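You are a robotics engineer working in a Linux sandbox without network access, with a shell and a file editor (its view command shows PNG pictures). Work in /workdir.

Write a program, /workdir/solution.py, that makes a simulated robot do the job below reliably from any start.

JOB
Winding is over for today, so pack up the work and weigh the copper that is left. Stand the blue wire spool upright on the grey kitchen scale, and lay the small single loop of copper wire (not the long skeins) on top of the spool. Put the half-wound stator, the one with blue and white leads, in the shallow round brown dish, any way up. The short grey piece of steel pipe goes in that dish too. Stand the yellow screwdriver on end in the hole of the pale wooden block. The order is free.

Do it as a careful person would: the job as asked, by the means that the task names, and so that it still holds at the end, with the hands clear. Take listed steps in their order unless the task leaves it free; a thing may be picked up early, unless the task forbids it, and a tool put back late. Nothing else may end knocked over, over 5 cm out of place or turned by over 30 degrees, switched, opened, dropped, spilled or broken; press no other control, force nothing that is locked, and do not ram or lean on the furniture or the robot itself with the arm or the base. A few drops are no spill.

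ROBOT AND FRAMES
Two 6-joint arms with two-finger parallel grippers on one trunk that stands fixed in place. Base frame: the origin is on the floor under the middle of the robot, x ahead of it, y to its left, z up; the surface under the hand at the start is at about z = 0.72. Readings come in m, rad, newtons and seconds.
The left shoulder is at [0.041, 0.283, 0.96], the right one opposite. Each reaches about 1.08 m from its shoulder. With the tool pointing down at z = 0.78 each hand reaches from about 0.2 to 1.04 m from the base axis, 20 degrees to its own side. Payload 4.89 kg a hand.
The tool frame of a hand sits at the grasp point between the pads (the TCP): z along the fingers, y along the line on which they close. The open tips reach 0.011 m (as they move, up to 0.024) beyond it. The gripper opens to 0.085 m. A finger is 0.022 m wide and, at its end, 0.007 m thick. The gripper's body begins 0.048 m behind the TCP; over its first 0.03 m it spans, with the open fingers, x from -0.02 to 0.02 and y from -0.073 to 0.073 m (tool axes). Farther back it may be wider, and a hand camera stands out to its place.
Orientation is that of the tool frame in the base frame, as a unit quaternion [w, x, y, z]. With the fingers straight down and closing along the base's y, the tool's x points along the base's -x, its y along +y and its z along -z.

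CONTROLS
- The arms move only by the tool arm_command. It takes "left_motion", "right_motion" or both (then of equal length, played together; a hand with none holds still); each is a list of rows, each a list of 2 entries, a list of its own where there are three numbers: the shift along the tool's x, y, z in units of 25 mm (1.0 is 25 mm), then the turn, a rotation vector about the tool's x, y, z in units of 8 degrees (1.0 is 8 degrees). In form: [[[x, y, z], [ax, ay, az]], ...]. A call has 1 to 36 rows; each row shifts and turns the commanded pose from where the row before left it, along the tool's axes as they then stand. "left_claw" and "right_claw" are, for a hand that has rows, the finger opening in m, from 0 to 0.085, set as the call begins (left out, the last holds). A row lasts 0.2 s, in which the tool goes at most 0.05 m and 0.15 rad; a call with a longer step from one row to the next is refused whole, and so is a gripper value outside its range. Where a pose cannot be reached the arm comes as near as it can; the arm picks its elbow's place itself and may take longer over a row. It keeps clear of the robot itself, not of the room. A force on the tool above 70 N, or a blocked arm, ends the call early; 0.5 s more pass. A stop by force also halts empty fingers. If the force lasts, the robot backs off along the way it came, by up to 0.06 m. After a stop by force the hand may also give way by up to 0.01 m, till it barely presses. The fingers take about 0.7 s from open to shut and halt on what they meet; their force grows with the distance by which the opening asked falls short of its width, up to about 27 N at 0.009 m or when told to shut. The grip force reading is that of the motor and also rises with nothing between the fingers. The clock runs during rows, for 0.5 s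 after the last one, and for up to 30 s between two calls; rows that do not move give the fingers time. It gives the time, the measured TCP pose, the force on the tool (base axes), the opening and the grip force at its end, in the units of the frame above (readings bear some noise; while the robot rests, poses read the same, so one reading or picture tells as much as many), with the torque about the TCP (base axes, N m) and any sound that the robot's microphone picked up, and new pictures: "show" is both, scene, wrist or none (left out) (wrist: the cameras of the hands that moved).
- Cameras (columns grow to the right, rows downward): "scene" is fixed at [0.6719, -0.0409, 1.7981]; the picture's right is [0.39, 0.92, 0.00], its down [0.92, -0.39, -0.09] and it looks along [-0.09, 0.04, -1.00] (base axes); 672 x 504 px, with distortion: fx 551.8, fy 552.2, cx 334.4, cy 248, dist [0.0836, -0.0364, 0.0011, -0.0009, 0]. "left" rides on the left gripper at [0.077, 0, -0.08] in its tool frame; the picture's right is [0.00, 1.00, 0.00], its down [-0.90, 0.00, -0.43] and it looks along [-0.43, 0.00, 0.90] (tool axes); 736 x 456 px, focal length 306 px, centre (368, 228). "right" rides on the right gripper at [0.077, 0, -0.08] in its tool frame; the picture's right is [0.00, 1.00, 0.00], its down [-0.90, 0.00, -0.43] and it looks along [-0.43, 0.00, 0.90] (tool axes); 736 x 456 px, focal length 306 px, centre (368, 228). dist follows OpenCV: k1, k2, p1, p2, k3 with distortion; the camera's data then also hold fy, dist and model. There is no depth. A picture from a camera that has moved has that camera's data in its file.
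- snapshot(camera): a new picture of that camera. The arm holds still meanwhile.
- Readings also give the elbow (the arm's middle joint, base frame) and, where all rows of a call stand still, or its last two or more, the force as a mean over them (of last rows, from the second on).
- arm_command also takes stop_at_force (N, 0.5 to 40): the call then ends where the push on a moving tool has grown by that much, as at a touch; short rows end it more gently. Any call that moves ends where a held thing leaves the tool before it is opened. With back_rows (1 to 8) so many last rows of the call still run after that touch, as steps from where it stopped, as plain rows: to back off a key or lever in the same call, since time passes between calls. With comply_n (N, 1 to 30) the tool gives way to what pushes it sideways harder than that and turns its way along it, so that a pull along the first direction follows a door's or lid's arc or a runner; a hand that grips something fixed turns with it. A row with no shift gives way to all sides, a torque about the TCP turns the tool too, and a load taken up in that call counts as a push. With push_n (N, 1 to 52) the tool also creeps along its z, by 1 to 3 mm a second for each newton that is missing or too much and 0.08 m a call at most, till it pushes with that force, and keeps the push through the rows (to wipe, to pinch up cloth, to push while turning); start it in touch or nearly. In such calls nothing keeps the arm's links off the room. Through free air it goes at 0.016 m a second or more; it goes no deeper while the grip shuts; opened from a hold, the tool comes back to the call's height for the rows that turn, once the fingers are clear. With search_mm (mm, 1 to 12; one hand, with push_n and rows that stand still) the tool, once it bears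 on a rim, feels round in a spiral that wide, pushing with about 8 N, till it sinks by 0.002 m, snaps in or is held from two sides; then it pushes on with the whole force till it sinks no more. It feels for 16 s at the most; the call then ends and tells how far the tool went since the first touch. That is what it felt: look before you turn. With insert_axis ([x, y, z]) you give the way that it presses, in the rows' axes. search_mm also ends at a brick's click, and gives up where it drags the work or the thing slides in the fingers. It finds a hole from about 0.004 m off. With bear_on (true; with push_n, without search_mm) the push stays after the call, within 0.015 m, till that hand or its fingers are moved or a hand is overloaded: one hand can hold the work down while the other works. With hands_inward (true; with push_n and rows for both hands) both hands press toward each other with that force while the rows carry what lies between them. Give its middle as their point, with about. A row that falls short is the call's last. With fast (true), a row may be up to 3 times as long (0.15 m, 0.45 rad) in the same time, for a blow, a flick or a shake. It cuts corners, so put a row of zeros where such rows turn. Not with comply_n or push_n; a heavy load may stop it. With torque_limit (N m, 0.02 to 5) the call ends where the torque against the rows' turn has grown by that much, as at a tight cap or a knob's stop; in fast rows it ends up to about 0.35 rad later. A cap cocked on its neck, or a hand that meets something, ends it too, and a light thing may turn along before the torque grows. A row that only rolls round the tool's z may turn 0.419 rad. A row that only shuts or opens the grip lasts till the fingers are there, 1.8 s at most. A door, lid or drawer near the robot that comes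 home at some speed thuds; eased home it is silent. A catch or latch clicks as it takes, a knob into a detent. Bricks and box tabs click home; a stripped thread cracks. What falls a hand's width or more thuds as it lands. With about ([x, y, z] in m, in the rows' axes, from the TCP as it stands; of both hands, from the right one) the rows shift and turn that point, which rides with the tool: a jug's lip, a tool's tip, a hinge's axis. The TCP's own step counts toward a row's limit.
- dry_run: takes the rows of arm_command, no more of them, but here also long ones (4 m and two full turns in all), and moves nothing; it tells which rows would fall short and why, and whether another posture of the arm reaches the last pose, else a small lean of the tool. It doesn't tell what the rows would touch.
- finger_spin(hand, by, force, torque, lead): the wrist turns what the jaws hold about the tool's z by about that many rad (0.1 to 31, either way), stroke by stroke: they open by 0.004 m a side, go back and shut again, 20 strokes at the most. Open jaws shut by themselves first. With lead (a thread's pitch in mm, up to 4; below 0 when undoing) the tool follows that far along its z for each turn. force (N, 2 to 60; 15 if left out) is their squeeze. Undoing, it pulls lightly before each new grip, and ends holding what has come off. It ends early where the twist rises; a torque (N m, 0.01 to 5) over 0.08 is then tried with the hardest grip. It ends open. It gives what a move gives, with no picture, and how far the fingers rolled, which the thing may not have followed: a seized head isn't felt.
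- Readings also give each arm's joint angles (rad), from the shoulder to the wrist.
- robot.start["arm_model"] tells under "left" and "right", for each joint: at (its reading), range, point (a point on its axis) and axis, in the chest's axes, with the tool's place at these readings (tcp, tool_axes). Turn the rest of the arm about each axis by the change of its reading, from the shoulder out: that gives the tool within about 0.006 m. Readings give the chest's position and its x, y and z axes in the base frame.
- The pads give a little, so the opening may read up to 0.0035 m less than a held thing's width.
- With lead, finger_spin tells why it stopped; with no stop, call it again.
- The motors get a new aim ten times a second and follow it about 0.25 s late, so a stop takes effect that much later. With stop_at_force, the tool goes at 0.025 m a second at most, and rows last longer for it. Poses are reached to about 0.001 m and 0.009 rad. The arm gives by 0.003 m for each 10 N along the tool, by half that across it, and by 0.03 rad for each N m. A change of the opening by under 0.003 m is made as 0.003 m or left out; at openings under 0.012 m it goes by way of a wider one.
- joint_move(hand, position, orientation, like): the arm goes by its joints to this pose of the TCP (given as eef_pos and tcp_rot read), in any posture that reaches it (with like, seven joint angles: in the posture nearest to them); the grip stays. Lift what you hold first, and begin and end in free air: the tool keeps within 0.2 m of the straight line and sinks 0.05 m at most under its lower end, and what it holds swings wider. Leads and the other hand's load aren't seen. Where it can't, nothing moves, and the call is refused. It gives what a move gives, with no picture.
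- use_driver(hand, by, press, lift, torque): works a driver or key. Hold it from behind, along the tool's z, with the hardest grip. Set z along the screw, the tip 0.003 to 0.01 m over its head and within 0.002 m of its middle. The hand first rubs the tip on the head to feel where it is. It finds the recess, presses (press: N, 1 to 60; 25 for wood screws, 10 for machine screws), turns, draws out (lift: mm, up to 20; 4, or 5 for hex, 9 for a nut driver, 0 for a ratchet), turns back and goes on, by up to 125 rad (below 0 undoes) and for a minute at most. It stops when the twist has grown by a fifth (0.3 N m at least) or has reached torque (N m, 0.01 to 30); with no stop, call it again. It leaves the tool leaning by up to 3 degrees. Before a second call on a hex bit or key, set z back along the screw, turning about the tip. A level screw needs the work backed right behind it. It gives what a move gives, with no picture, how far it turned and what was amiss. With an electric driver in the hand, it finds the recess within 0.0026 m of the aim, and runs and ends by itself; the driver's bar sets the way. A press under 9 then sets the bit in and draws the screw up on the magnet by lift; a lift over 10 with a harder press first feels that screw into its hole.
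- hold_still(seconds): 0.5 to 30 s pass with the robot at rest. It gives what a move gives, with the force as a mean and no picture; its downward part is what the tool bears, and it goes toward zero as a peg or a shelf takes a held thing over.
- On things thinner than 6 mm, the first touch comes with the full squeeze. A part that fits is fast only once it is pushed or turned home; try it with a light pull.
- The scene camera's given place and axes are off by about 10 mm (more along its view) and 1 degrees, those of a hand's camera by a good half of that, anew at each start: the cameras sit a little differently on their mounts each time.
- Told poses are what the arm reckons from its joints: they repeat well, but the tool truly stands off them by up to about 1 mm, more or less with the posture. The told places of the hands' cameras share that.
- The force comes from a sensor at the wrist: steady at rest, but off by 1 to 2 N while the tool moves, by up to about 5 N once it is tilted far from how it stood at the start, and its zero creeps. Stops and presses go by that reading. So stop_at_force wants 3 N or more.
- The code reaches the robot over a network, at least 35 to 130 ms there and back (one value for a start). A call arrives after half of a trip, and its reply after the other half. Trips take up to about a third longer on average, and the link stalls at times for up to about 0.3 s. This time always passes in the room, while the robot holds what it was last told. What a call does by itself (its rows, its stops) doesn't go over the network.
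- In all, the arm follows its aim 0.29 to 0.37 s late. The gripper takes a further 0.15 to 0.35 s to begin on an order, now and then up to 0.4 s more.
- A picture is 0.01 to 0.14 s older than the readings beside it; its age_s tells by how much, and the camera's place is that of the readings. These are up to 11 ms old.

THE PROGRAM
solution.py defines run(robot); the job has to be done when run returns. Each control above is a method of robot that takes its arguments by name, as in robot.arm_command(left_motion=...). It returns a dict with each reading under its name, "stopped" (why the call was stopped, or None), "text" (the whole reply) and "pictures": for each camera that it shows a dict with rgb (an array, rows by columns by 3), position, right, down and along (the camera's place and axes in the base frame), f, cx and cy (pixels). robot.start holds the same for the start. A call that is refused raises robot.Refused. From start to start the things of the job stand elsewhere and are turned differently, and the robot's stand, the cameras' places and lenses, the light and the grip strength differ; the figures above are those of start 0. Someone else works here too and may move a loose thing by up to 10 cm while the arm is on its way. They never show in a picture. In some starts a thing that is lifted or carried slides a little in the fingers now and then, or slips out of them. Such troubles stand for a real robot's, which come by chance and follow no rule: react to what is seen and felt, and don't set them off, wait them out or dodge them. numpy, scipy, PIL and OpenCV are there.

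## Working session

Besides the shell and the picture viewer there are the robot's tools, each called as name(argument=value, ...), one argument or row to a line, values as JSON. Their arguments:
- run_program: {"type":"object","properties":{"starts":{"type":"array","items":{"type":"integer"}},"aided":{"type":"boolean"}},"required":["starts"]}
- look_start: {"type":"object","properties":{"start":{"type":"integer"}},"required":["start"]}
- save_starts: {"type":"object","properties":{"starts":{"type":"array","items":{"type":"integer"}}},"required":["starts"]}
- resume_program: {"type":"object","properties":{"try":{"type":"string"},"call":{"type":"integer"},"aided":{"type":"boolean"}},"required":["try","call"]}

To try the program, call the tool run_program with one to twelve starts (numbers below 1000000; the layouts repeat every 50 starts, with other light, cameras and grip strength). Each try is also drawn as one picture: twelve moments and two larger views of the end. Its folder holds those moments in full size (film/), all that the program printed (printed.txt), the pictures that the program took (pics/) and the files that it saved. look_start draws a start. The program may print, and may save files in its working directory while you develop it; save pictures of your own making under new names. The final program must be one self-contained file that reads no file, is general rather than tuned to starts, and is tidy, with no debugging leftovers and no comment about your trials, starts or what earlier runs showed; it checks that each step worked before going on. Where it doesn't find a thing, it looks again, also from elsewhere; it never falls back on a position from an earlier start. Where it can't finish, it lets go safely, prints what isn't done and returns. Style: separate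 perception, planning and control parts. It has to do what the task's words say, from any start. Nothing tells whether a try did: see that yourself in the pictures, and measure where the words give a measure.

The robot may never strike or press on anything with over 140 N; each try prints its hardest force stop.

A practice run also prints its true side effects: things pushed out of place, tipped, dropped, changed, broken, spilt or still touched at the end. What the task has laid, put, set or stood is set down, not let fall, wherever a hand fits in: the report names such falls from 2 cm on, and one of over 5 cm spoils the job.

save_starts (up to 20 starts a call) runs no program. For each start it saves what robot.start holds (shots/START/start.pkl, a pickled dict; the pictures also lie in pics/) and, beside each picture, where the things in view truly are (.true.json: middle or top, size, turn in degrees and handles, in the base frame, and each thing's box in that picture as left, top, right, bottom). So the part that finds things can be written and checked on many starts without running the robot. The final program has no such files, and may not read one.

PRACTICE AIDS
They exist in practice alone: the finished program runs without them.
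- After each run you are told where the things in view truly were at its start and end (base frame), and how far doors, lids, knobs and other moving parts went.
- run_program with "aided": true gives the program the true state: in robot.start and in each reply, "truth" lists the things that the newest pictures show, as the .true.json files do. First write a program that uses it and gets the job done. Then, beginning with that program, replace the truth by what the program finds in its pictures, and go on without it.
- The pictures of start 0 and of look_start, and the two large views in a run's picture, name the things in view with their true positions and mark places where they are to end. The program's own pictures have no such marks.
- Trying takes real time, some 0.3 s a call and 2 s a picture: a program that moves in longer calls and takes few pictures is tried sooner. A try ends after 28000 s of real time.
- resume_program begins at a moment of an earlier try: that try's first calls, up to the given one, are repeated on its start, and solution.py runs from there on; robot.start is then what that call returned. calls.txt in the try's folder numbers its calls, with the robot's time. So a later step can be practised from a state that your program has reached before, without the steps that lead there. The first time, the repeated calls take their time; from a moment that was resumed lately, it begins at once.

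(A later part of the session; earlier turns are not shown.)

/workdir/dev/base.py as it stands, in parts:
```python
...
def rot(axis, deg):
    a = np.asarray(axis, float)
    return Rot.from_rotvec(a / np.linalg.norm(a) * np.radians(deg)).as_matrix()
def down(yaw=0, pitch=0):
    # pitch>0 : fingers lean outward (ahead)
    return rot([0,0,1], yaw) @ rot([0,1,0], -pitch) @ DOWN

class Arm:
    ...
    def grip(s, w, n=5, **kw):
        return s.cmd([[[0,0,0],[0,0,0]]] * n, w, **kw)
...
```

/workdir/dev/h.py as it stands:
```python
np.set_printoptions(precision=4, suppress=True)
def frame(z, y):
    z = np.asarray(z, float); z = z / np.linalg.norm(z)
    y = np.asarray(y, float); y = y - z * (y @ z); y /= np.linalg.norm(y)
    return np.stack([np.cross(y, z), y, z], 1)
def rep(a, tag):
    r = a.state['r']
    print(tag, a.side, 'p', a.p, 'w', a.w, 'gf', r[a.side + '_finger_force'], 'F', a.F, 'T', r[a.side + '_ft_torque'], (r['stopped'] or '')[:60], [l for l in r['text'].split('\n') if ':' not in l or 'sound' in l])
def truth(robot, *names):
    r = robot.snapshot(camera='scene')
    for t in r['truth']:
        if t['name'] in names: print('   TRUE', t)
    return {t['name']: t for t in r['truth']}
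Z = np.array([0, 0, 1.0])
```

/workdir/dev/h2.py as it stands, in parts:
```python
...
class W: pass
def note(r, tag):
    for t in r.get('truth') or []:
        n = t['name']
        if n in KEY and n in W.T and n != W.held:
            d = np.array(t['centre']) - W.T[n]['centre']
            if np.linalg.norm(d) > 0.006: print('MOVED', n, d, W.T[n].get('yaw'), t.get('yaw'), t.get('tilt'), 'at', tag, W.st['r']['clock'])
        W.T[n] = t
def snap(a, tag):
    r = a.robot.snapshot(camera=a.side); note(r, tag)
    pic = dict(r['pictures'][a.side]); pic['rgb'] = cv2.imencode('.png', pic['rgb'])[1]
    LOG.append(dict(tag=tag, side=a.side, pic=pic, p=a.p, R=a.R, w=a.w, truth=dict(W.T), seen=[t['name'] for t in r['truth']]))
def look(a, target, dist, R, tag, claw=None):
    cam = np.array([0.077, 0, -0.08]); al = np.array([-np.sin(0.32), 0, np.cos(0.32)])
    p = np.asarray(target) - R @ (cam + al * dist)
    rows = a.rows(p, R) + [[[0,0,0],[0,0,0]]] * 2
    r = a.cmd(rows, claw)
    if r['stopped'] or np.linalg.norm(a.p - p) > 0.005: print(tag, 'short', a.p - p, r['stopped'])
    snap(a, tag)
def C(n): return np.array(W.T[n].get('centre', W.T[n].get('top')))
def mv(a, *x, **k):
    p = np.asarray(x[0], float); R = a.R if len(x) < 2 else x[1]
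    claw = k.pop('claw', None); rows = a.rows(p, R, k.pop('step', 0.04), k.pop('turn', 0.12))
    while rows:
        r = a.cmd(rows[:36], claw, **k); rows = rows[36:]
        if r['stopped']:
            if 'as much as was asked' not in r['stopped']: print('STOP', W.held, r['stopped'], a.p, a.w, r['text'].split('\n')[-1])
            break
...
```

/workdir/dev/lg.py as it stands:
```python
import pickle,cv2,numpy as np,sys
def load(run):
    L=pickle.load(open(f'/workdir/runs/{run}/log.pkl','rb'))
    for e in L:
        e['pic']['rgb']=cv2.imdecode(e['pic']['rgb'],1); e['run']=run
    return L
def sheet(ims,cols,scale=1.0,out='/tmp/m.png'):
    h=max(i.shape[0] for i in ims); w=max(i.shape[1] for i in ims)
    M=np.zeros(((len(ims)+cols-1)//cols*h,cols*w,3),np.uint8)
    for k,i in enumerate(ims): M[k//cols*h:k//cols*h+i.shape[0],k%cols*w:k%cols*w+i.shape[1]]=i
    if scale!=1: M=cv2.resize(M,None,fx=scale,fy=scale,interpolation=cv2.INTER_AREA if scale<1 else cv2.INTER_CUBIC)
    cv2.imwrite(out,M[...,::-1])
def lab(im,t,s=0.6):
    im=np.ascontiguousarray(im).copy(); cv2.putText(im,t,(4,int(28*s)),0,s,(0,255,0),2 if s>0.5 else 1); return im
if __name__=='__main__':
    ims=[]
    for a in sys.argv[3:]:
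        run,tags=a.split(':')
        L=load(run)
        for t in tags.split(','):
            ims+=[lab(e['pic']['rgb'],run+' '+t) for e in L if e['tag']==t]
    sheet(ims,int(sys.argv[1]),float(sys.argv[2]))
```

run_program(
  starts=[8],
  aided=true,
)

```text
start 8: the program ran to its end; ended at 64 s after 33 calls; force stops 0; side effects: spool blue is still touched; picture: runs/009_start8/film.png
truly, at the start (base frame, m): pipe drift middle [0.842, -0.069, 0.729], turned -9.0 degrees; ceiling fan cover middle [0.378, 0.001, 0.74], turned -86.0 degrees; blue wire spool middle [0.704, 0.25, 0.766], turned -107.0 degrees; kitchen scale pan top [0.43, 0.268, 0.738], turned 0.0 degrees; small copper coil middle [0.714, 0.116, 0.723]; half-wound stator middle [0.82, 0.082, 0.778], turned -91.0 degrees; taped screwdriver middle [0.706, -0.018, 0.729], turned 21.0 degrees; pale winding stand bore top [0.45, -0.18, 0.744], turned -90.0 degrees; pliers middle [0.775, -0.086, 0.73], turned 38.0 degrees; pliers handle middle [0.756, -0.071, 0.73], turned to -0.0 degrees (shut 0.0, open 32.0); kitchen scale middle [0.43, 0.25, 0.729], turned 0.0 degrees; pale winding stand middle [0.45, -0.18, 0.742], turned -90.0 degrees; thin copper skein middle [0.835, -0.174, 0.728]; thick copper skein middle [0.834, -0.156, 0.724]; kitchen scale tare button middle [0.485, 0.164, 0.739], slid to -0.0 (shut 0.0, open 0.002); thick copper skein middle [0.852, -0.181, 0.725]
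truly, at the end (base frame, m): pipe drift middle [0.843, -0.068, 0.729], turned -10.0 degrees; ceiling fan cover middle [0.378, 0.001, 0.74], turned -86.0 degrees; blue wire spool middle [0.705, 0.25, 0.844], turned -108.0 degrees; kitchen scale pan top [0.43, 0.268, 0.738], turned 0.0 degrees; small copper coil middle [0.726, 0.122, 0.75]; half-wound stator middle [0.815, 0.045, 0.779], turned -89.0 degrees; taped screwdriver middle [0.713, -0.013, 0.73], turned 16.0 degrees; pale winding stand bore top [0.45, -0.18, 0.744], turned -90.0 degrees; stator lead middle [0.827, 0.056, 0.826]; stator lead middle [0.821, 0.052, 0.824]; stator lead middle [0.818, 0.021, 0.821]; woven sack middle [0.761, 0.061, 0.73], its own corners [[0.576, 0.364, 0.721], [0.557, -0.215, 0.722], [0.98, -0.247, 0.721], [0.969, 0.366, 0.721]], 95% lying open; stator bearing middle [0.906, 0.184, 0.773], turned to -0.0 degrees (shut 0.0, open 360.0); lined stator middle [0.907, 0.183, 0.776], turned -80.0 degrees; flowered oilcloth middle [0.762, 0.044, 0.72], its own corners [[0.549, 0.336, 0.72], [0.567, -0.253, 0.72], [0.976, -0.263, 0.72], [0.985, 0.344, 0.72]], 100% lying open; pliers handle middle [0.758, -0.066, 0.73], turned to 0.1 degrees (shut 0.0, open 32.0)
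truly, parts that move: pliers handle turns from 0 (shut) to 32 (open) degrees: -0 at the start, -0 to 0.1 on the way, 0.1 at the end; kitchen scale tare button slides from 0 (shut) to 2 (open) mm: -0 at the start, -0 to -0 on the way, -0 at the end; stator bearing turns from 0 (shut) to 360 (open) degrees: 0 at the start, 0 to 0 on the way, -0 at the end
side short [-0.0552  0.0417  0.0458] None
shut 0.6,-2.1,2.4|0.07; up 3.1,-2.2,-7.0|0.13; MOVED small copper coil [0.001 0.002 0.01 ] None None None at side 23.4
up 2.6,-4.0,-7.9|-0.09; MOVED small copper coil [0.005 0.    0.01 ] None None None at side 26.4
wait 2.4,-3.5,-8.0|-0.09; wait 2.6,-3.5,-8.2|-0.09; wait 2.8,-3.3,-7.6|-0.10; up 3.6,-4.4,-9.2|-0.09; MOVED small copper coil [0.006 0.004 0.007] None None None at side 46.2
MOVED half-wound stator [-0.005 -0.037  0.001] -91.0 -89.0 21 at side 46.2
wait 3.6,-4.2,-9.0|-0.10; wait 3.5,-4.0,-9.5|-0.09; wait 3.5,-4.2,-8.7|-0.09;
```

```bash
cd /workdir && python3 - <<'EOF'
import sys; sys.path.insert(0,'dev')
from lg import *
L=load('009_start8')
sheet([e['pic']['rgb'][60:330,200:560] for e in L],3,1.7)
EOF
```

```text
(no output)
```

View /tmp/m.png

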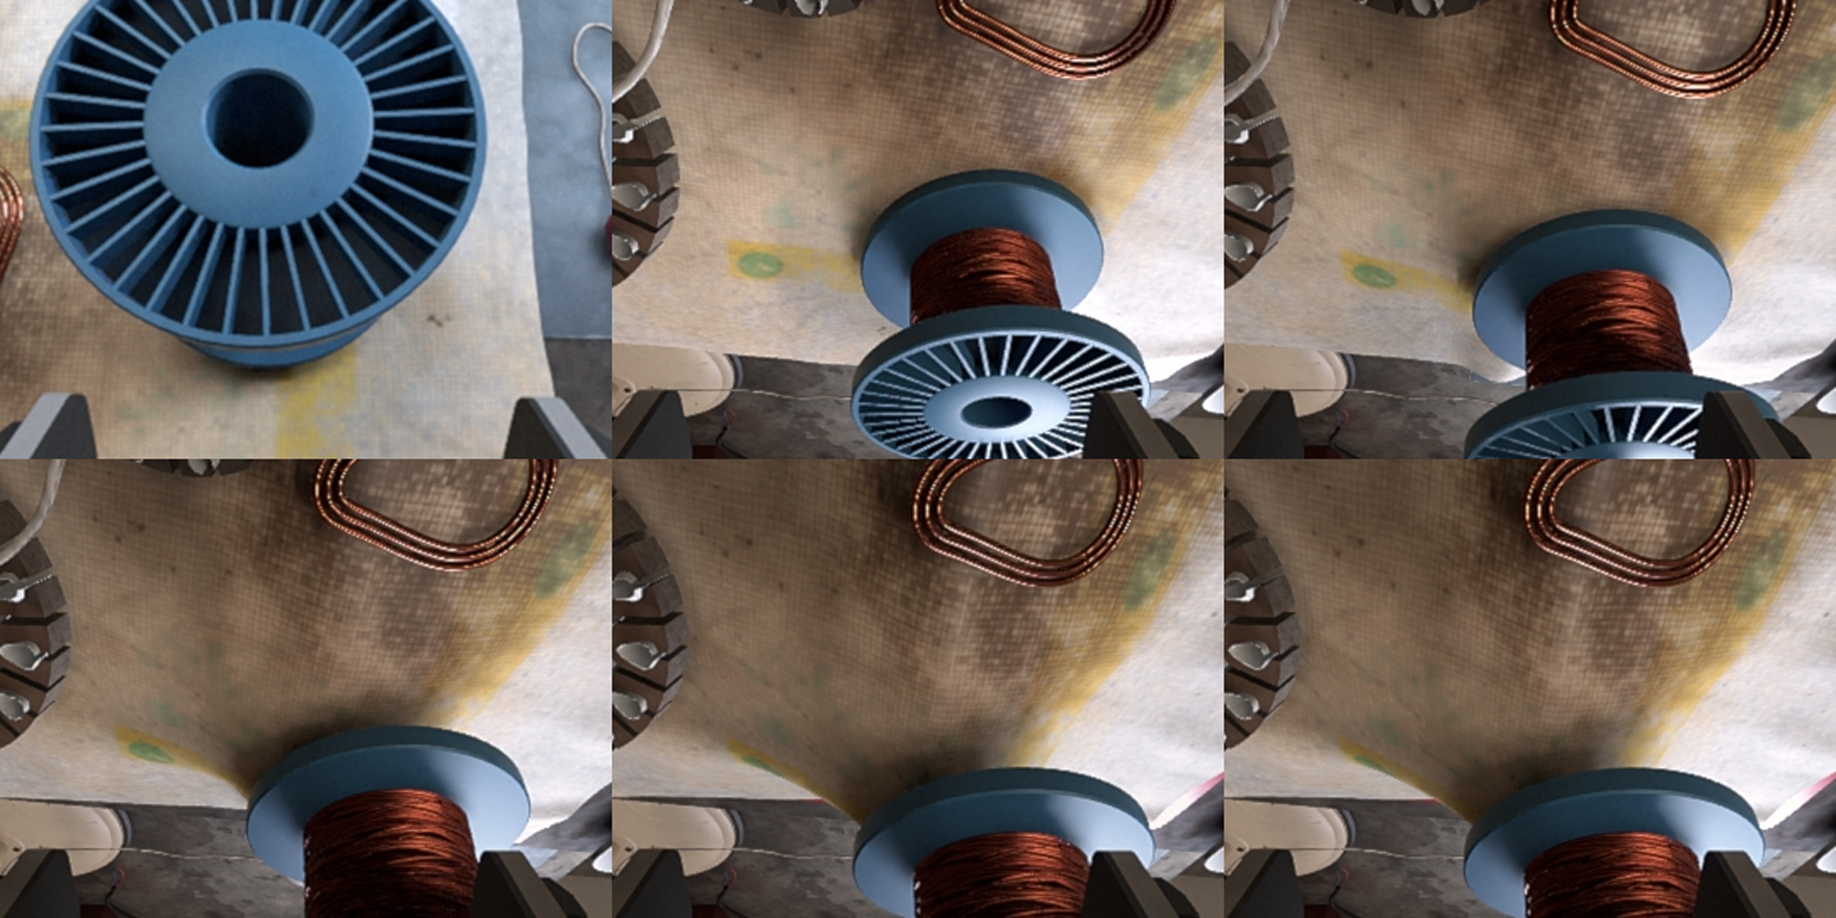

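```bash
cd /workdir && cat > dev/e8.py <<'EOF'
def job(robot):
    st = {'r': robot.start}; W.st = st; W.held = None; W.T = {}; note(robot.start, 'start')
    L, Rr = Arm(robot, 'left', st), Arm(robot, 'right', st)
    def f(tag):
        L.grip(None, 3); print(tag, '%.1f,%.1f,%.1f|%.2f w%.1f R%.0f,%.0f,%.0f' % (*(L.F - F0), st['r']['left_ft_torque'][2], L.w * 1e3, *Rr.F), end='; ')
    n = 'blue wire spool'; W.held = n
    c = C(n); g = c + [0, 0.0365, 0.044]
    mv(Rr, [0.5, -0.2, 1.0], down(), claw=0.0)
    mv(L, g + Z * 0.06, down(), claw=0.066)
    mv(L, g, step=0.01, stop_at_force=8); L.grip(None, 3); F0 = L.F; L.grip(0.0, 6); f('shut')
    yaw = 45; d = rot(Z, yaw) @ [1, 0, 0]
    R = down(yaw, 20); pin = np.r_[(c - d * 0.085)[:2], 0.7215] - R[:, 2] * 0.024
    mv(Rr, pin - R[:, 2] * 0.12, R); mv(Rr, pin - R[:, 2] * 0.01); print(Rr.p - pin)
    mv(Rr, pin - Z * 0.01, step=0.004, stop_at_force=5)
    mv(Rr, Rr.p - Z * 0.008, step=0.004); f('pin'); snap(Rr, 'side')
    mv(L, L.p + Z * 0.006); f('up')
    for k in range(6):
        mv(L, L.p + d * 0.005); f('away')
    snap(Rr, 'side')
    for k in range(5):
        mv(L, L.p + Z * 0.01); f('up')
    snap(Rr, 'side')
EOF
cat dev/base.py dev/h.py dev/h2.py dev/e8.py > solution.py
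```

```text
(no output)
```

run_program(
  starts=[8,5],
  aided=true,
)

```text
start 8: the program ran to its end; ended at 46 s after 38 calls; force stops 0; side effects: spool blue is still touched; sack cover is still touched; picture: runs/010_start8/film.png
truly, at the start (base frame, m): pipe drift middle [0.842, -0.069, 0.729], turned -9.0 degrees; ceiling fan cover middle [0.378, 0.001, 0.74], turned -86.0 degrees; blue wire spool middle [0.704, 0.25, 0.766], turned -107.0 degrees; kitchen scale pan top [0.43, 0.268, 0.738], turned 0.0 degrees; small copper coil middle [0.714, 0.116, 0.723]; half-wound stator middle [0.82, 0.082, 0.778], turned -91.0 degrees; taped screwdriver middle [0.706, -0.018, 0.729], turned 21.0 degrees; pale winding stand bore top [0.45, -0.18, 0.744], turned -90.0 degrees; pliers middle [0.775, -0.086, 0.73], turned 38.0 degrees; pliers handle middle [0.756, -0.071, 0.73], turned to -0.0 degrees (shut 0.0, open 32.0); kitchen scale middle [0.43, 0.25, 0.729], turned 0.0 degrees; pale winding stand middle [0.45, -0.18, 0.742], turned -90.0 degrees; thin copper skein middle [0.835, -0.174, 0.728]; thick copper skein middle [0.834, -0.156, 0.724]; kitchen scale tare button middle [0.485, 0.164, 0.739], slid to -0.0 (shut 0.0, open 0.002); thick copper skein middle [0.852, -0.181, 0.725]
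truly, at the end (base frame, m): pipe drift middle [0.842, -0.067, 0.729], turned -10.0 degrees; ceiling fan cover middle [0.378, 0.001, 0.74], turned -86.0 degrees; blue wire spool middle [0.719, 0.263, 0.815], turned -105.0 degrees; kitchen scale pan top [0.43, 0.268, 0.738], turned 0.0 degrees; small copper coil middle [0.717, 0.123, 0.724]; half-wound stator middle [0.82, 0.082, 0.778], turned -91.0 degrees; taped screwdriver middle [0.713, -0.008, 0.729], turned 18.0 degrees; pale winding stand bore top [0.45, -0.18, 0.744], turned -90.0 degrees; kitchen scale tare button middle [0.485, 0.164, 0.739], slid to -0.0 (shut 0.0, open 0.002); woven sack middle [0.76, 0.058, 0.727], its own corners [[0.6, 0.358, 0.721], [0.557, -0.213, 0.722], [0.979, -0.248, 0.721], [0.966, 0.366, 0.721]], 93% lying open; flowered oilcloth middle [0.762, 0.045, 0.72], its own corners [[0.55, 0.336, 0.72], [0.565, -0.25, 0.72], [0.975, -0.263, 0.72], [0.985, 0.344, 0.72]], 100% lying open; stator lead middle [0.831, 0.114, 0.81]; stator lead middle [0.837, 0.119, 0.808]; kitchen scale middle [0.43, 0.25, 0.729], turned 0.0 degrees; stator lead middle [0.827, 0.087, 0.825]; stator bearing middle [0.908, 0.184, 0.773], turned to -0.0 degrees (shut 0.0, open 360.0)
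truly, parts that move: pliers handle turns from 0 (shut) to 32 (open) degrees: -0 at the start, -0 to -0 on the way, -0 at the end; kitchen scale tare button slides from 0 (shut) to 2 (open) mm: -0 at the start, -0 to -0 on the way, -0 at the end; stator bearing turns from 0 (shut) to 360 (open) degrees: 0 at the start, 0 to 0 on the way, -0 at the end
shut 0.2,0.0,0.0|0.00 w54.1 R0,-0,-0; [-0.0024 -0.0016  0.0104]
pin 1.3,0.0,-0.1|0.04 w54.1 R-4,-3,14; up 0.7,-1.1,-6.6|0.03 w54.1 R-5,-3,14; away -1.6,-4.3,-6.7|-0.05 w54.1 R-3,-2,14; away -3.7,-6.1,-6.6|-0.08 w54.4 R-1,-0,13; away -5.2,-8.6,-7.2|-0.15 w54.4 R2,2,11; away -8.2,-11.0,-7.8|-0.18 w54.4 R4,5,11; away -10.1,-13.3,-7.4|-0.22 w54.4 R7,8,10; away -12.2,-15.4,-6.8|-0.29 w54.4 R10,11,9; MOVED small copper coil [0.004 0.007 0.001] None None None at side 35.4
MOVED taped screwdriver [0.004 0.008 0.   ] 21.0 20.0 30 at side 35.4
up -12.5,-15.9,-12.7|-0.27 w54.7 R10,11,10; up -12.5,-17.2,-17.3|-0.20 w54.7 R12,13,9; up -7.0,-13.1,-13.5|0.33 w54.7 R7,12,10; up -4.7,-10.6,-13.9|0.28 w55.0 R4,8,11; up -6.5,-12.2,-17.8|0.29 w55.0 R5,10,11;

start 5: the program ran to its end; ended at 44 s after 38 calls; force stops 0; side effects: spool blue is still touched; sack cover is still touched; oilcloth is still touched; picture: runs/010_start5/film.png
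truly, at the start (base frame, m): pipe drift middle [0.892, -0.169, 0.729], turned -9.0 degrees; ceiling fan cover middle [0.411, -0.092, 0.74], turned 91.0 degrees; blue wire spool middle [0.757, 0.167, 0.766], turned 165.0 degrees; kitchen scale pan top [0.48, 0.168, 0.738], turned 0.0 degrees; small copper coil middle [0.764, 0.016, 0.723]; half-wound stator middle [0.87, -0.018, 0.778], turned -91.0 degrees; taped screwdriver middle [0.756, -0.118, 0.729], turned 21.0 degrees; pale winding stand bore top [0.5, -0.28, 0.744], turned -90.0 degrees; pale winding stand middle [0.5, -0.28, 0.742], turned -90.0 degrees; pliers handle middle [0.806, -0.171, 0.73], turned to -0.0 degrees (shut 0.0, open 32.0); kitchen scale tare button middle [0.535, 0.064, 0.739], slid to -0.0 (shut 0.0, open 0.002); pliers middle [0.825, -0.186, 0.73], turned 38.0 degrees; kitchen scale middle [0.48, 0.15, 0.729], turned 0.0 degrees; stator lead middle [0.881, 0.014, 0.81]; stator lead middle [0.887, 0.019, 0.808]; stator lead middle [0.877, -0.013, 0.825]
truly, at the end (base frame, m): pipe drift middle [0.892, -0.168, 0.729], turned -10.0 degrees; ceiling fan cover middle [0.411, -0.092, 0.74], turned 91.0 degrees; blue wire spool middle [0.772, 0.179, 0.81], turned 167.0 degrees; kitchen scale pan top [0.48, 0.168, 0.738], turned 0.0 degrees; small copper coil middle [0.766, 0.022, 0.73]; half-wound stator middle [0.87, -0.018, 0.778], turned -91.0 degrees; taped screwdriver middle [0.764, -0.109, 0.729], turned 19.0 degrees; kitchen scale tare button middle [0.535, 0.064, 0.739], slid to -0.0 (shut 0.0, open 0.002); woven sack middle [0.81, -0.04, 0.725], its own corners [[0.631, 0.256, 0.722], [0.61, -0.316, 0.722], [1.03, -0.348, 0.721], [1.027, 0.267, 0.721]], 96% lying open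; flowered oilcloth middle [0.812, -0.056, 0.72], its own corners [[0.601, 0.237, 0.72], [0.616, -0.354, 0.72], [1.026, -0.363, 0.72], [1.035, 0.244, 0.72]], 100% lying open; stator lead middle [0.881, 0.014, 0.81]; stator lead middle [0.887, 0.019, 0.808]; kitchen scale middle [0.48, 0.15, 0.729], turned 0.0 degrees; stator lead middle [0.877, -0.013, 0.825]; stator bearing middle [0.958, 0.084, 0.773], turned to 0.0 degrees (shut 0.0, open 360.0); lined stator middle [0.959, 0.083, 0.776], turned -81.0 degrees
truly, parts that move: pliers handle turns from 0 (shut) to 32 (open) degrees: -0 at the start, -0 to -0 on the way, -0 at the end; kitchen scale tare button slides from 0 (shut) to 2 (open) mm: -0 at the start, -0 to -0 on the way, -0 at the end; stator bearing turns from 0 (shut) to 360 (open) degrees: 0 at the start, 0 to 0 on the way, 0 at the end
shut 2.1,-2.9,0.3|0.10 w54.0 R-0,-0,0; [-0.0018 -0.0023  0.01  ]
pin 1.3,-0.5,0.5|0.05 w54.0 R-4,-2,15; up 0.2,-0.6,-6.3|0.00 w54.0 R-4,-2,15; away -1.2,-3.5,-6.2|0.00 w54.0 R-3,-2,14; away -1.3,-6.0,-6.3|0.02 w54.0 R-1,0,14; away -1.4,-7.6,-6.4|0.16 w54.0 R-0,1,14; away -3.0,-9.5,-6.7|0.25 w54.0 R2,3,13; away -4.7,-13.3,-6.3|0.25 w54.3 R4,6,12; away -4.5,-13.1,-7.0|0.26 w54.9 R5,7,12; MOVED taped screwdriver [0.004 0.006 0.   ] 21.0 20.0 30 at side 33.7
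up -4.2,-14.5,-10.7|0.28 w54.9 R6,8,12; up -6.3,-14.3,-13.2|0.28 w54.9 R8,10,11; up -8.0,-16.8,-17.4|0.35 w54.9 R10,13,12; up -8.8,-18.5,-22.3|0.33 w54.9 R11,15,14; up -8.6,-18.7,-25.4|0.31 w54.9 R11,15,18; MOVED small copper coil [0.    0.001 0.007] None None None at side 44.2
```

```bash
cd /workdir
cat > dev/e9.py <<'EOF'
def job(robot):
    st = {'r': robot.start}; W.st = st; W.held = None; W.T = {}; note(robot.start, 'start')
    L, Rr = Arm(robot, 'left', st), Arm(robot, 'right', st)
    def f(tag):
        L.grip(None, 3); print(tag, '%.1f,%.1f,%.1f' % (*(L.F - F0),), end='; ')
    n = 'blue wire spool'; W.held = n
    c = C(n); g = c + [0, 0.0365, 0.044]
    mv(L, [0.6, 0.45, 1.0], down())
    look(Rr, np.r_[c[:2], 0.76], 0.25, down(60, 50), 'side')
    mv(L, g + Z * 0.06, down(), claw=0.066)
    mv(L, g, step=0.01, stop_at_force=8); L.grip(None, 3); F0 = L.F; L.grip(0.0, 6); f('shut')
    mv(L, L.p + Z * 0.006); f('up'); p0, R0 = L.p, L.R
    d = rot(Z, -28) @ [1, 0, 0]; piv = np.r_[c[:2], 0.727] - d * 0.0625
    for a in (10, 20, 30, 40, 50, 60, 40, 20, 0):
        Q = rot(np.cross(d, Z), a); sh = d * 0.125 * (1 - np.cos(np.radians(a))) * 0.7
        mv(L, piv + Q @ (p0 - piv) + sh, Q @ R0, turn=0.06, step=0.015); f('a%d' % a)
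        if a in (20, 40, 60): snap(Rr, 'side')
    mv(L, L.p + Z * 0.03); f('up'); mv(L, L.p - d * 0.03); f('probe'); snap(Rr, 'side')
EOF
cat dev/base.py dev/h.py dev/h2.py dev/e9.py > solution.py
```

```text
(no output)
```

run_program(
  starts=[8],
  aided=true,
)

```text
start 8: the program ran to its end; ended at 48 s after 38 calls; force stops 0; side effects: none; picture: runs/011_start8/film.png
truly, at the start (base frame, m): pipe drift middle [0.842, -0.069, 0.729], turned -9.0 degrees; ceiling fan cover middle [0.378, 0.001, 0.74], turned -86.0 degrees; blue wire spool middle [0.704, 0.25, 0.766], turned -107.0 degrees; kitchen scale pan top [0.43, 0.268, 0.738], turned 0.0 degrees; small copper coil middle [0.714, 0.116, 0.723]; half-wound stator middle [0.82, 0.082, 0.778], turned -91.0 degrees; taped screwdriver middle [0.706, -0.018, 0.729], turned 21.0 degrees; pale winding stand bore top [0.45, -0.18, 0.744], turned -90.0 degrees; pliers middle [0.775, -0.086, 0.73], turned 38.0 degrees; pliers handle middle [0.756, -0.071, 0.73], turned to -0.0 degrees (shut 0.0, open 32.0); kitchen scale middle [0.43, 0.25, 0.729], turned 0.0 degrees; pale winding stand middle [0.45, -0.18, 0.742], turned -90.0 degrees; thin copper skein middle [0.835, -0.174, 0.728]; thick copper skein middle [0.834, -0.156, 0.724]; kitchen scale tare button middle [0.485, 0.164, 0.739], slid to -0.0 (shut 0.0, open 0.002); thick copper skein middle [0.852, -0.181, 0.725]
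truly, at the end (base frame, m): pipe drift middle [0.842, -0.069, 0.729], turned -10.0 degrees; ceiling fan cover middle [0.378, 0.001, 0.74], turned -86.0 degrees; blue wire spool middle [0.699, 0.265, 0.765], turned -120.0 degrees; kitchen scale pan top [0.43, 0.268, 0.738], turned 0.0 degrees; small copper coil middle [0.714, 0.118, 0.723]; half-wound stator middle [0.82, 0.082, 0.778], turned -91.0 degrees; taped screwdriver middle [0.709, -0.016, 0.729], turned 19.0 degrees; stator lead middle [0.827, 0.087, 0.825]; stator lead middle [0.831, 0.114, 0.81]; kitchen scale tare button middle [0.485, 0.164, 0.739], slid to -0.0 (shut 0.0, open 0.002); woven sack middle [0.757, 0.057, 0.721], its own corners [[0.541, 0.348, 0.721], [0.558, -0.225, 0.722], [0.981, -0.248, 0.721], [0.983, 0.367, 0.721]], 99% lying open; stator lead middle [0.837, 0.119, 0.808]; flowered oilcloth middle [0.761, 0.043, 0.72], its own corners [[0.549, 0.336, 0.72], [0.566, -0.257, 0.72], [0.978, -0.263, 0.72], [0.985, 0.344, 0.72]], 100% lying open; stator bearing middle [0.908, 0.184, 0.773], turned to -0.0 degrees (shut 0.0, open 360.0); kitchen scale middle [0.43, 0.25, 0.729], turned 0.0 degrees; lined stator middle [0.909, 0.183, 0.776], turned -81.0 degrees
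truly, parts that move: pliers handle turns from 0 (shut) to 32 (open) degrees: -0 at the start, -0 to -0 on the way, 0 at the end; kitchen scale tare button slides from 0 (shut) to 2 (open) mm: -0 at the start, -0 to -0 on the way, -0 at the end; stator bearing turns from 0 (shut) to 360 (open) degrees: 0 at the start, 0 to 0 on the way, -0 at the end
shut -0.5,-0.5,-0.1; up 0.4,-0.3,-6.5; a10 2.9,-2.9,0.0; a20 4.4,-1.9,2.4; a30 5.9,-0.8,6.6; a40 3.7,0.1,12.7; a50 4.1,-7.7,25.9; STOP blue wire spool stopped in row 3 (left hand): the held thing left the tool; the commanded pose is now the measured one [0.6557 0.3089 0.8228] 0.0509 stopped in row 3 (left hand): the held thing left the tool; the commanded pose is now the measured one
a60 4.9,-6.6,4.2; a40 2.5,-4.7,2.6; a20 -1.5,-1.7,5.8; a0 -0.6,1.0,6.2; up -0.2,0.0,-0.4; probe 0.3,-0.5,-0.1;
```

```bash
cd /workdir && python3 - <<'EOF'
import sys; sys.path.insert(0,'dev')
from lg import *
L=load('011_start8')
sheet([e['pic']['rgb'][30:330,150:590] for e in L[1:4]+L[-1:]],2,1.6)
EOF
```

```text
(no output)
```

View /tmp/m.png

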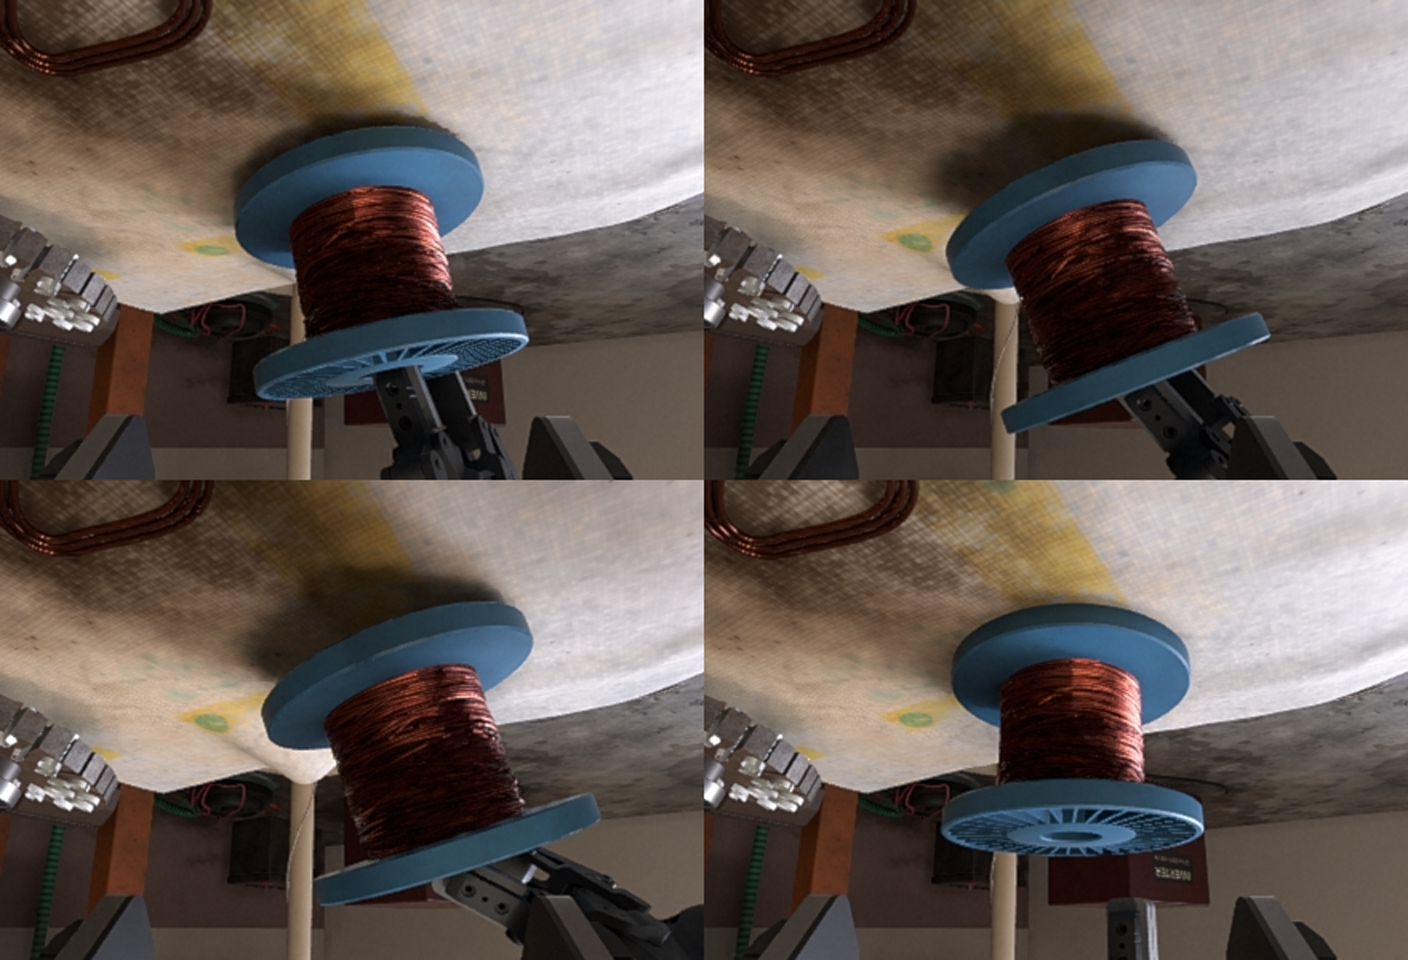

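```bash
cd /workdir; ls; ls dev runs; cat dev/base.py dev/h.py dev/h2.py
```

```text
dev
pics
runs
shots
solution.py
start0
dev:
base.py
cal0.py
e1.py
e2.py
e3.py
e4.py
e5.py
e6.py
e7.py
e8.py
e9.py
h.py
h2.py
lg.py
meas.py
meas2.py
mont.py
tab.py
tab2.py

runs:
003_start0
004_start0
005_start0
006_start1
006_start17
006_start4
006_start5
007_start4
008_start5
008_start7
008_start8
008_start9
009_start8
010_start5
010_start8
011_start8
import numpy as np, cv2, pickle, time, os
from scipy.spatial.transform import Rotation as Rot

def quat_to_mat(q):
    return Rot.from_quat([q[1], q[2], q[3], q[0]]).as_matrix()
def mat_to_quat(R):
    x, y, z, w = Rot.from_matrix(R).as_quat()
    return [float(w), float(x), float(y), float(z)]
DOWN = np.diag([-1.0, 1.0, -1.0])
def rot(axis, deg):
    a = np.asarray(axis, float)
    return Rot.from_rotvec(a / np.linalg.norm(a) * np.radians(deg)).as_matrix()
def down(yaw=0, pitch=0):
    # pitch>0 : fingers lean outward (ahead)
    return rot([0,0,1], yaw) @ rot([0,1,0], -pitch) @ DOWN

class Arm:
    def __init__(s, robot, side, state):
        s.robot, s.side, s.state = robot, side, state
    @property
    def p(s): return np.array(s.state['r'][s.side + '_eef_pos'])
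    @property
    def R(s): return quat_to_mat(s.state['r'][s.side + '_tcp_rot'])
    @property
    def F(s): return np.array(s.state['r'][s.side + '_force'])
    @property
    def w(s): return s.state['r'][s.side + '_width']
    def rows(s, p, R, step=0.04, turn=0.12, p0=None, R0=None):
        p0 = s.p if p0 is None else p0; R0 = s.R if R0 is None else R0
        rv = Rot.from_matrix(R0.T @ R).as_rotvec()
        n = max(1, int(np.ceil(max(np.linalg.norm(p - p0) / step, np.linalg.norm(rv) / turn))))
        out = []
        for k in range(n):
            Rk = R0 @ Rot.from_rotvec(rv * k / n).as_matrix()
            out.append([(Rk.T @ (p - p0) / n / 0.025).tolist(), (rv / n / np.radians(8)).tolist()])
        return out
    def cmd(s, rows, claw=None, **kw):
        a = {s.side + '_motion': rows}
        if claw is not None: a[s.side + '_claw'] = float(claw)
        r = s.robot.arm_command(**a, **kw)
        s.state['r'] = r
        return r
    def move(s, p, R=None, claw=None, step=0.04, turn=0.12, **kw):
        p = np.asarray(p, float); R = s.R if R is None else R
        rows = s.rows(p, R, step, turn)
        while rows:
            r = s.cmd(rows[:36], claw, **kw); rows = rows[36:]
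            if r['stopped']: print('  stopped:', r['stopped']); break
        return r
    def grip(s, w, n=5, **kw):
        return s.cmd([[[0,0,0],[0,0,0]]] * n, w, **kw)
    def snap(s, name=None):
        r = s.robot.snapshot(camera=s.side)
        pic = r['pictures'][s.side]
        if name: pickle.dump({'pic': pic, 'p': s.p, 'R': s.R, 'truth': r.get('truth')}, open(name + '.pkl', 'wb'))
        return r
    def look(s, target, dist, R, name=None):
        cam = np.array([0.077, 0, -0.08]); al = np.array([-0.4305, 0, 0.9026])
        p = np.asarray(target) - R @ (cam + al * dist)
        r = s.move(p, R)
        print(name, 'aim', p.round(4), 'got', s.p, 'rot err', np.degrees(np.linalg.norm(Rot.from_matrix(s.R.T @ R).as_rotvec())).round(2))
        return s.snap(name)
np.set_printoptions(precision=4, suppress=True)
def frame(z, y):
    z = np.asarray(z, float); z = z / np.linalg.norm(z)
    y = np.asarray(y, float); y = y - z * (y @ z); y /= np.linalg.norm(y)
    return np.stack([np.cross(y, z), y, z], 1)
def rep(a, tag):
    r = a.state['r']
    print(tag, a.side, 'p', a.p, 'w', a.w, 'gf', r[a.side + '_finger_force'], 'F', a.F, 'T', r[a.side + '_ft_torque'], (r['stopped'] or '')[:60], [l for l in r['text'].split('\n') if ':' not in l or 'sound' in l])
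def truth(robot, *names):
    r = robot.snapshot(camera='scene')
    for t in r['truth']:
        if t['name'] in names: print('   TRUE', t)
    return {t['name']: t for t in r['truth']}
Z = np.array([0, 0, 1.0])
LOG = []
KEY = ['blue wire spool', 'small copper coil', 'half-wound stator', 'pipe drift', 'taped screwdriver', 'ceiling fan cover', 'kitchen scale', 'pale winding stand', 'pliers', 'lined stator']
class W: pass
def note(r, tag):
    for t in r.get('truth') or []:
        n = t['name']
        if n in KEY and n in W.T and n != W.held:
            d = np.array(t['centre']) - W.T[n]['centre']
            if np.linalg.norm(d) > 0.006: print('MOVED', n, d, W.T[n].get('yaw'), t.get('yaw'), t.get('tilt'), 'at', tag, W.st['r']['clock'])
        W.T[n] = t
def snap(a, tag):
    r = a.robot.snapshot(camera=a.side); note(r, tag)
    pic = dict(r['pictures'][a.side]); pic['rgb'] = cv2.imencode('.png', pic['rgb'])[1]
    LOG.append(dict(tag=tag, side=a.side, pic=pic, p=a.p, R=a.R, w=a.w, truth=dict(W.T), seen=[t['name'] for t in r['truth']]))
def look(a, target, dist, R, tag, claw=None):
    cam = np.array([0.077, 0, -0.08]); al = np.array([-np.sin(0.32), 0, np.cos(0.32)])
    p = np.asarray(target) - R @ (cam + al * dist)
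    rows = a.rows(p, R) + [[[0,0,0],[0,0,0]]] * 2
    r = a.cmd(rows, claw)
    if r['stopped'] or np.linalg.norm(a.p - p) > 0.005: print(tag, 'short', a.p - p, r['stopped'])
    snap(a, tag)
def C(n): return np.array(W.T[n].get('centre', W.T[n].get('top')))
def mv(a, *x, **k):
    p = np.asarray(x[0], float); R = a.R if len(x) < 2 else x[1]
    claw = k.pop('claw', None); rows = a.rows(p, R, k.pop('step', 0.04), k.pop('turn', 0.12))
    while rows:
        r = a.cmd(rows[:36], claw, **k); rows = rows[36:]
        if r['stopped']:
            if 'as much as was asked' not in r['stopped']: print('STOP', W.held, r['stopped'], a.p, a.w, r['text'].split('\n')[-1])
            break
def run(robot):
    try: job(robot)
    finally: pickle.dump(LOG, open('log.pkl', 'wb'))
```

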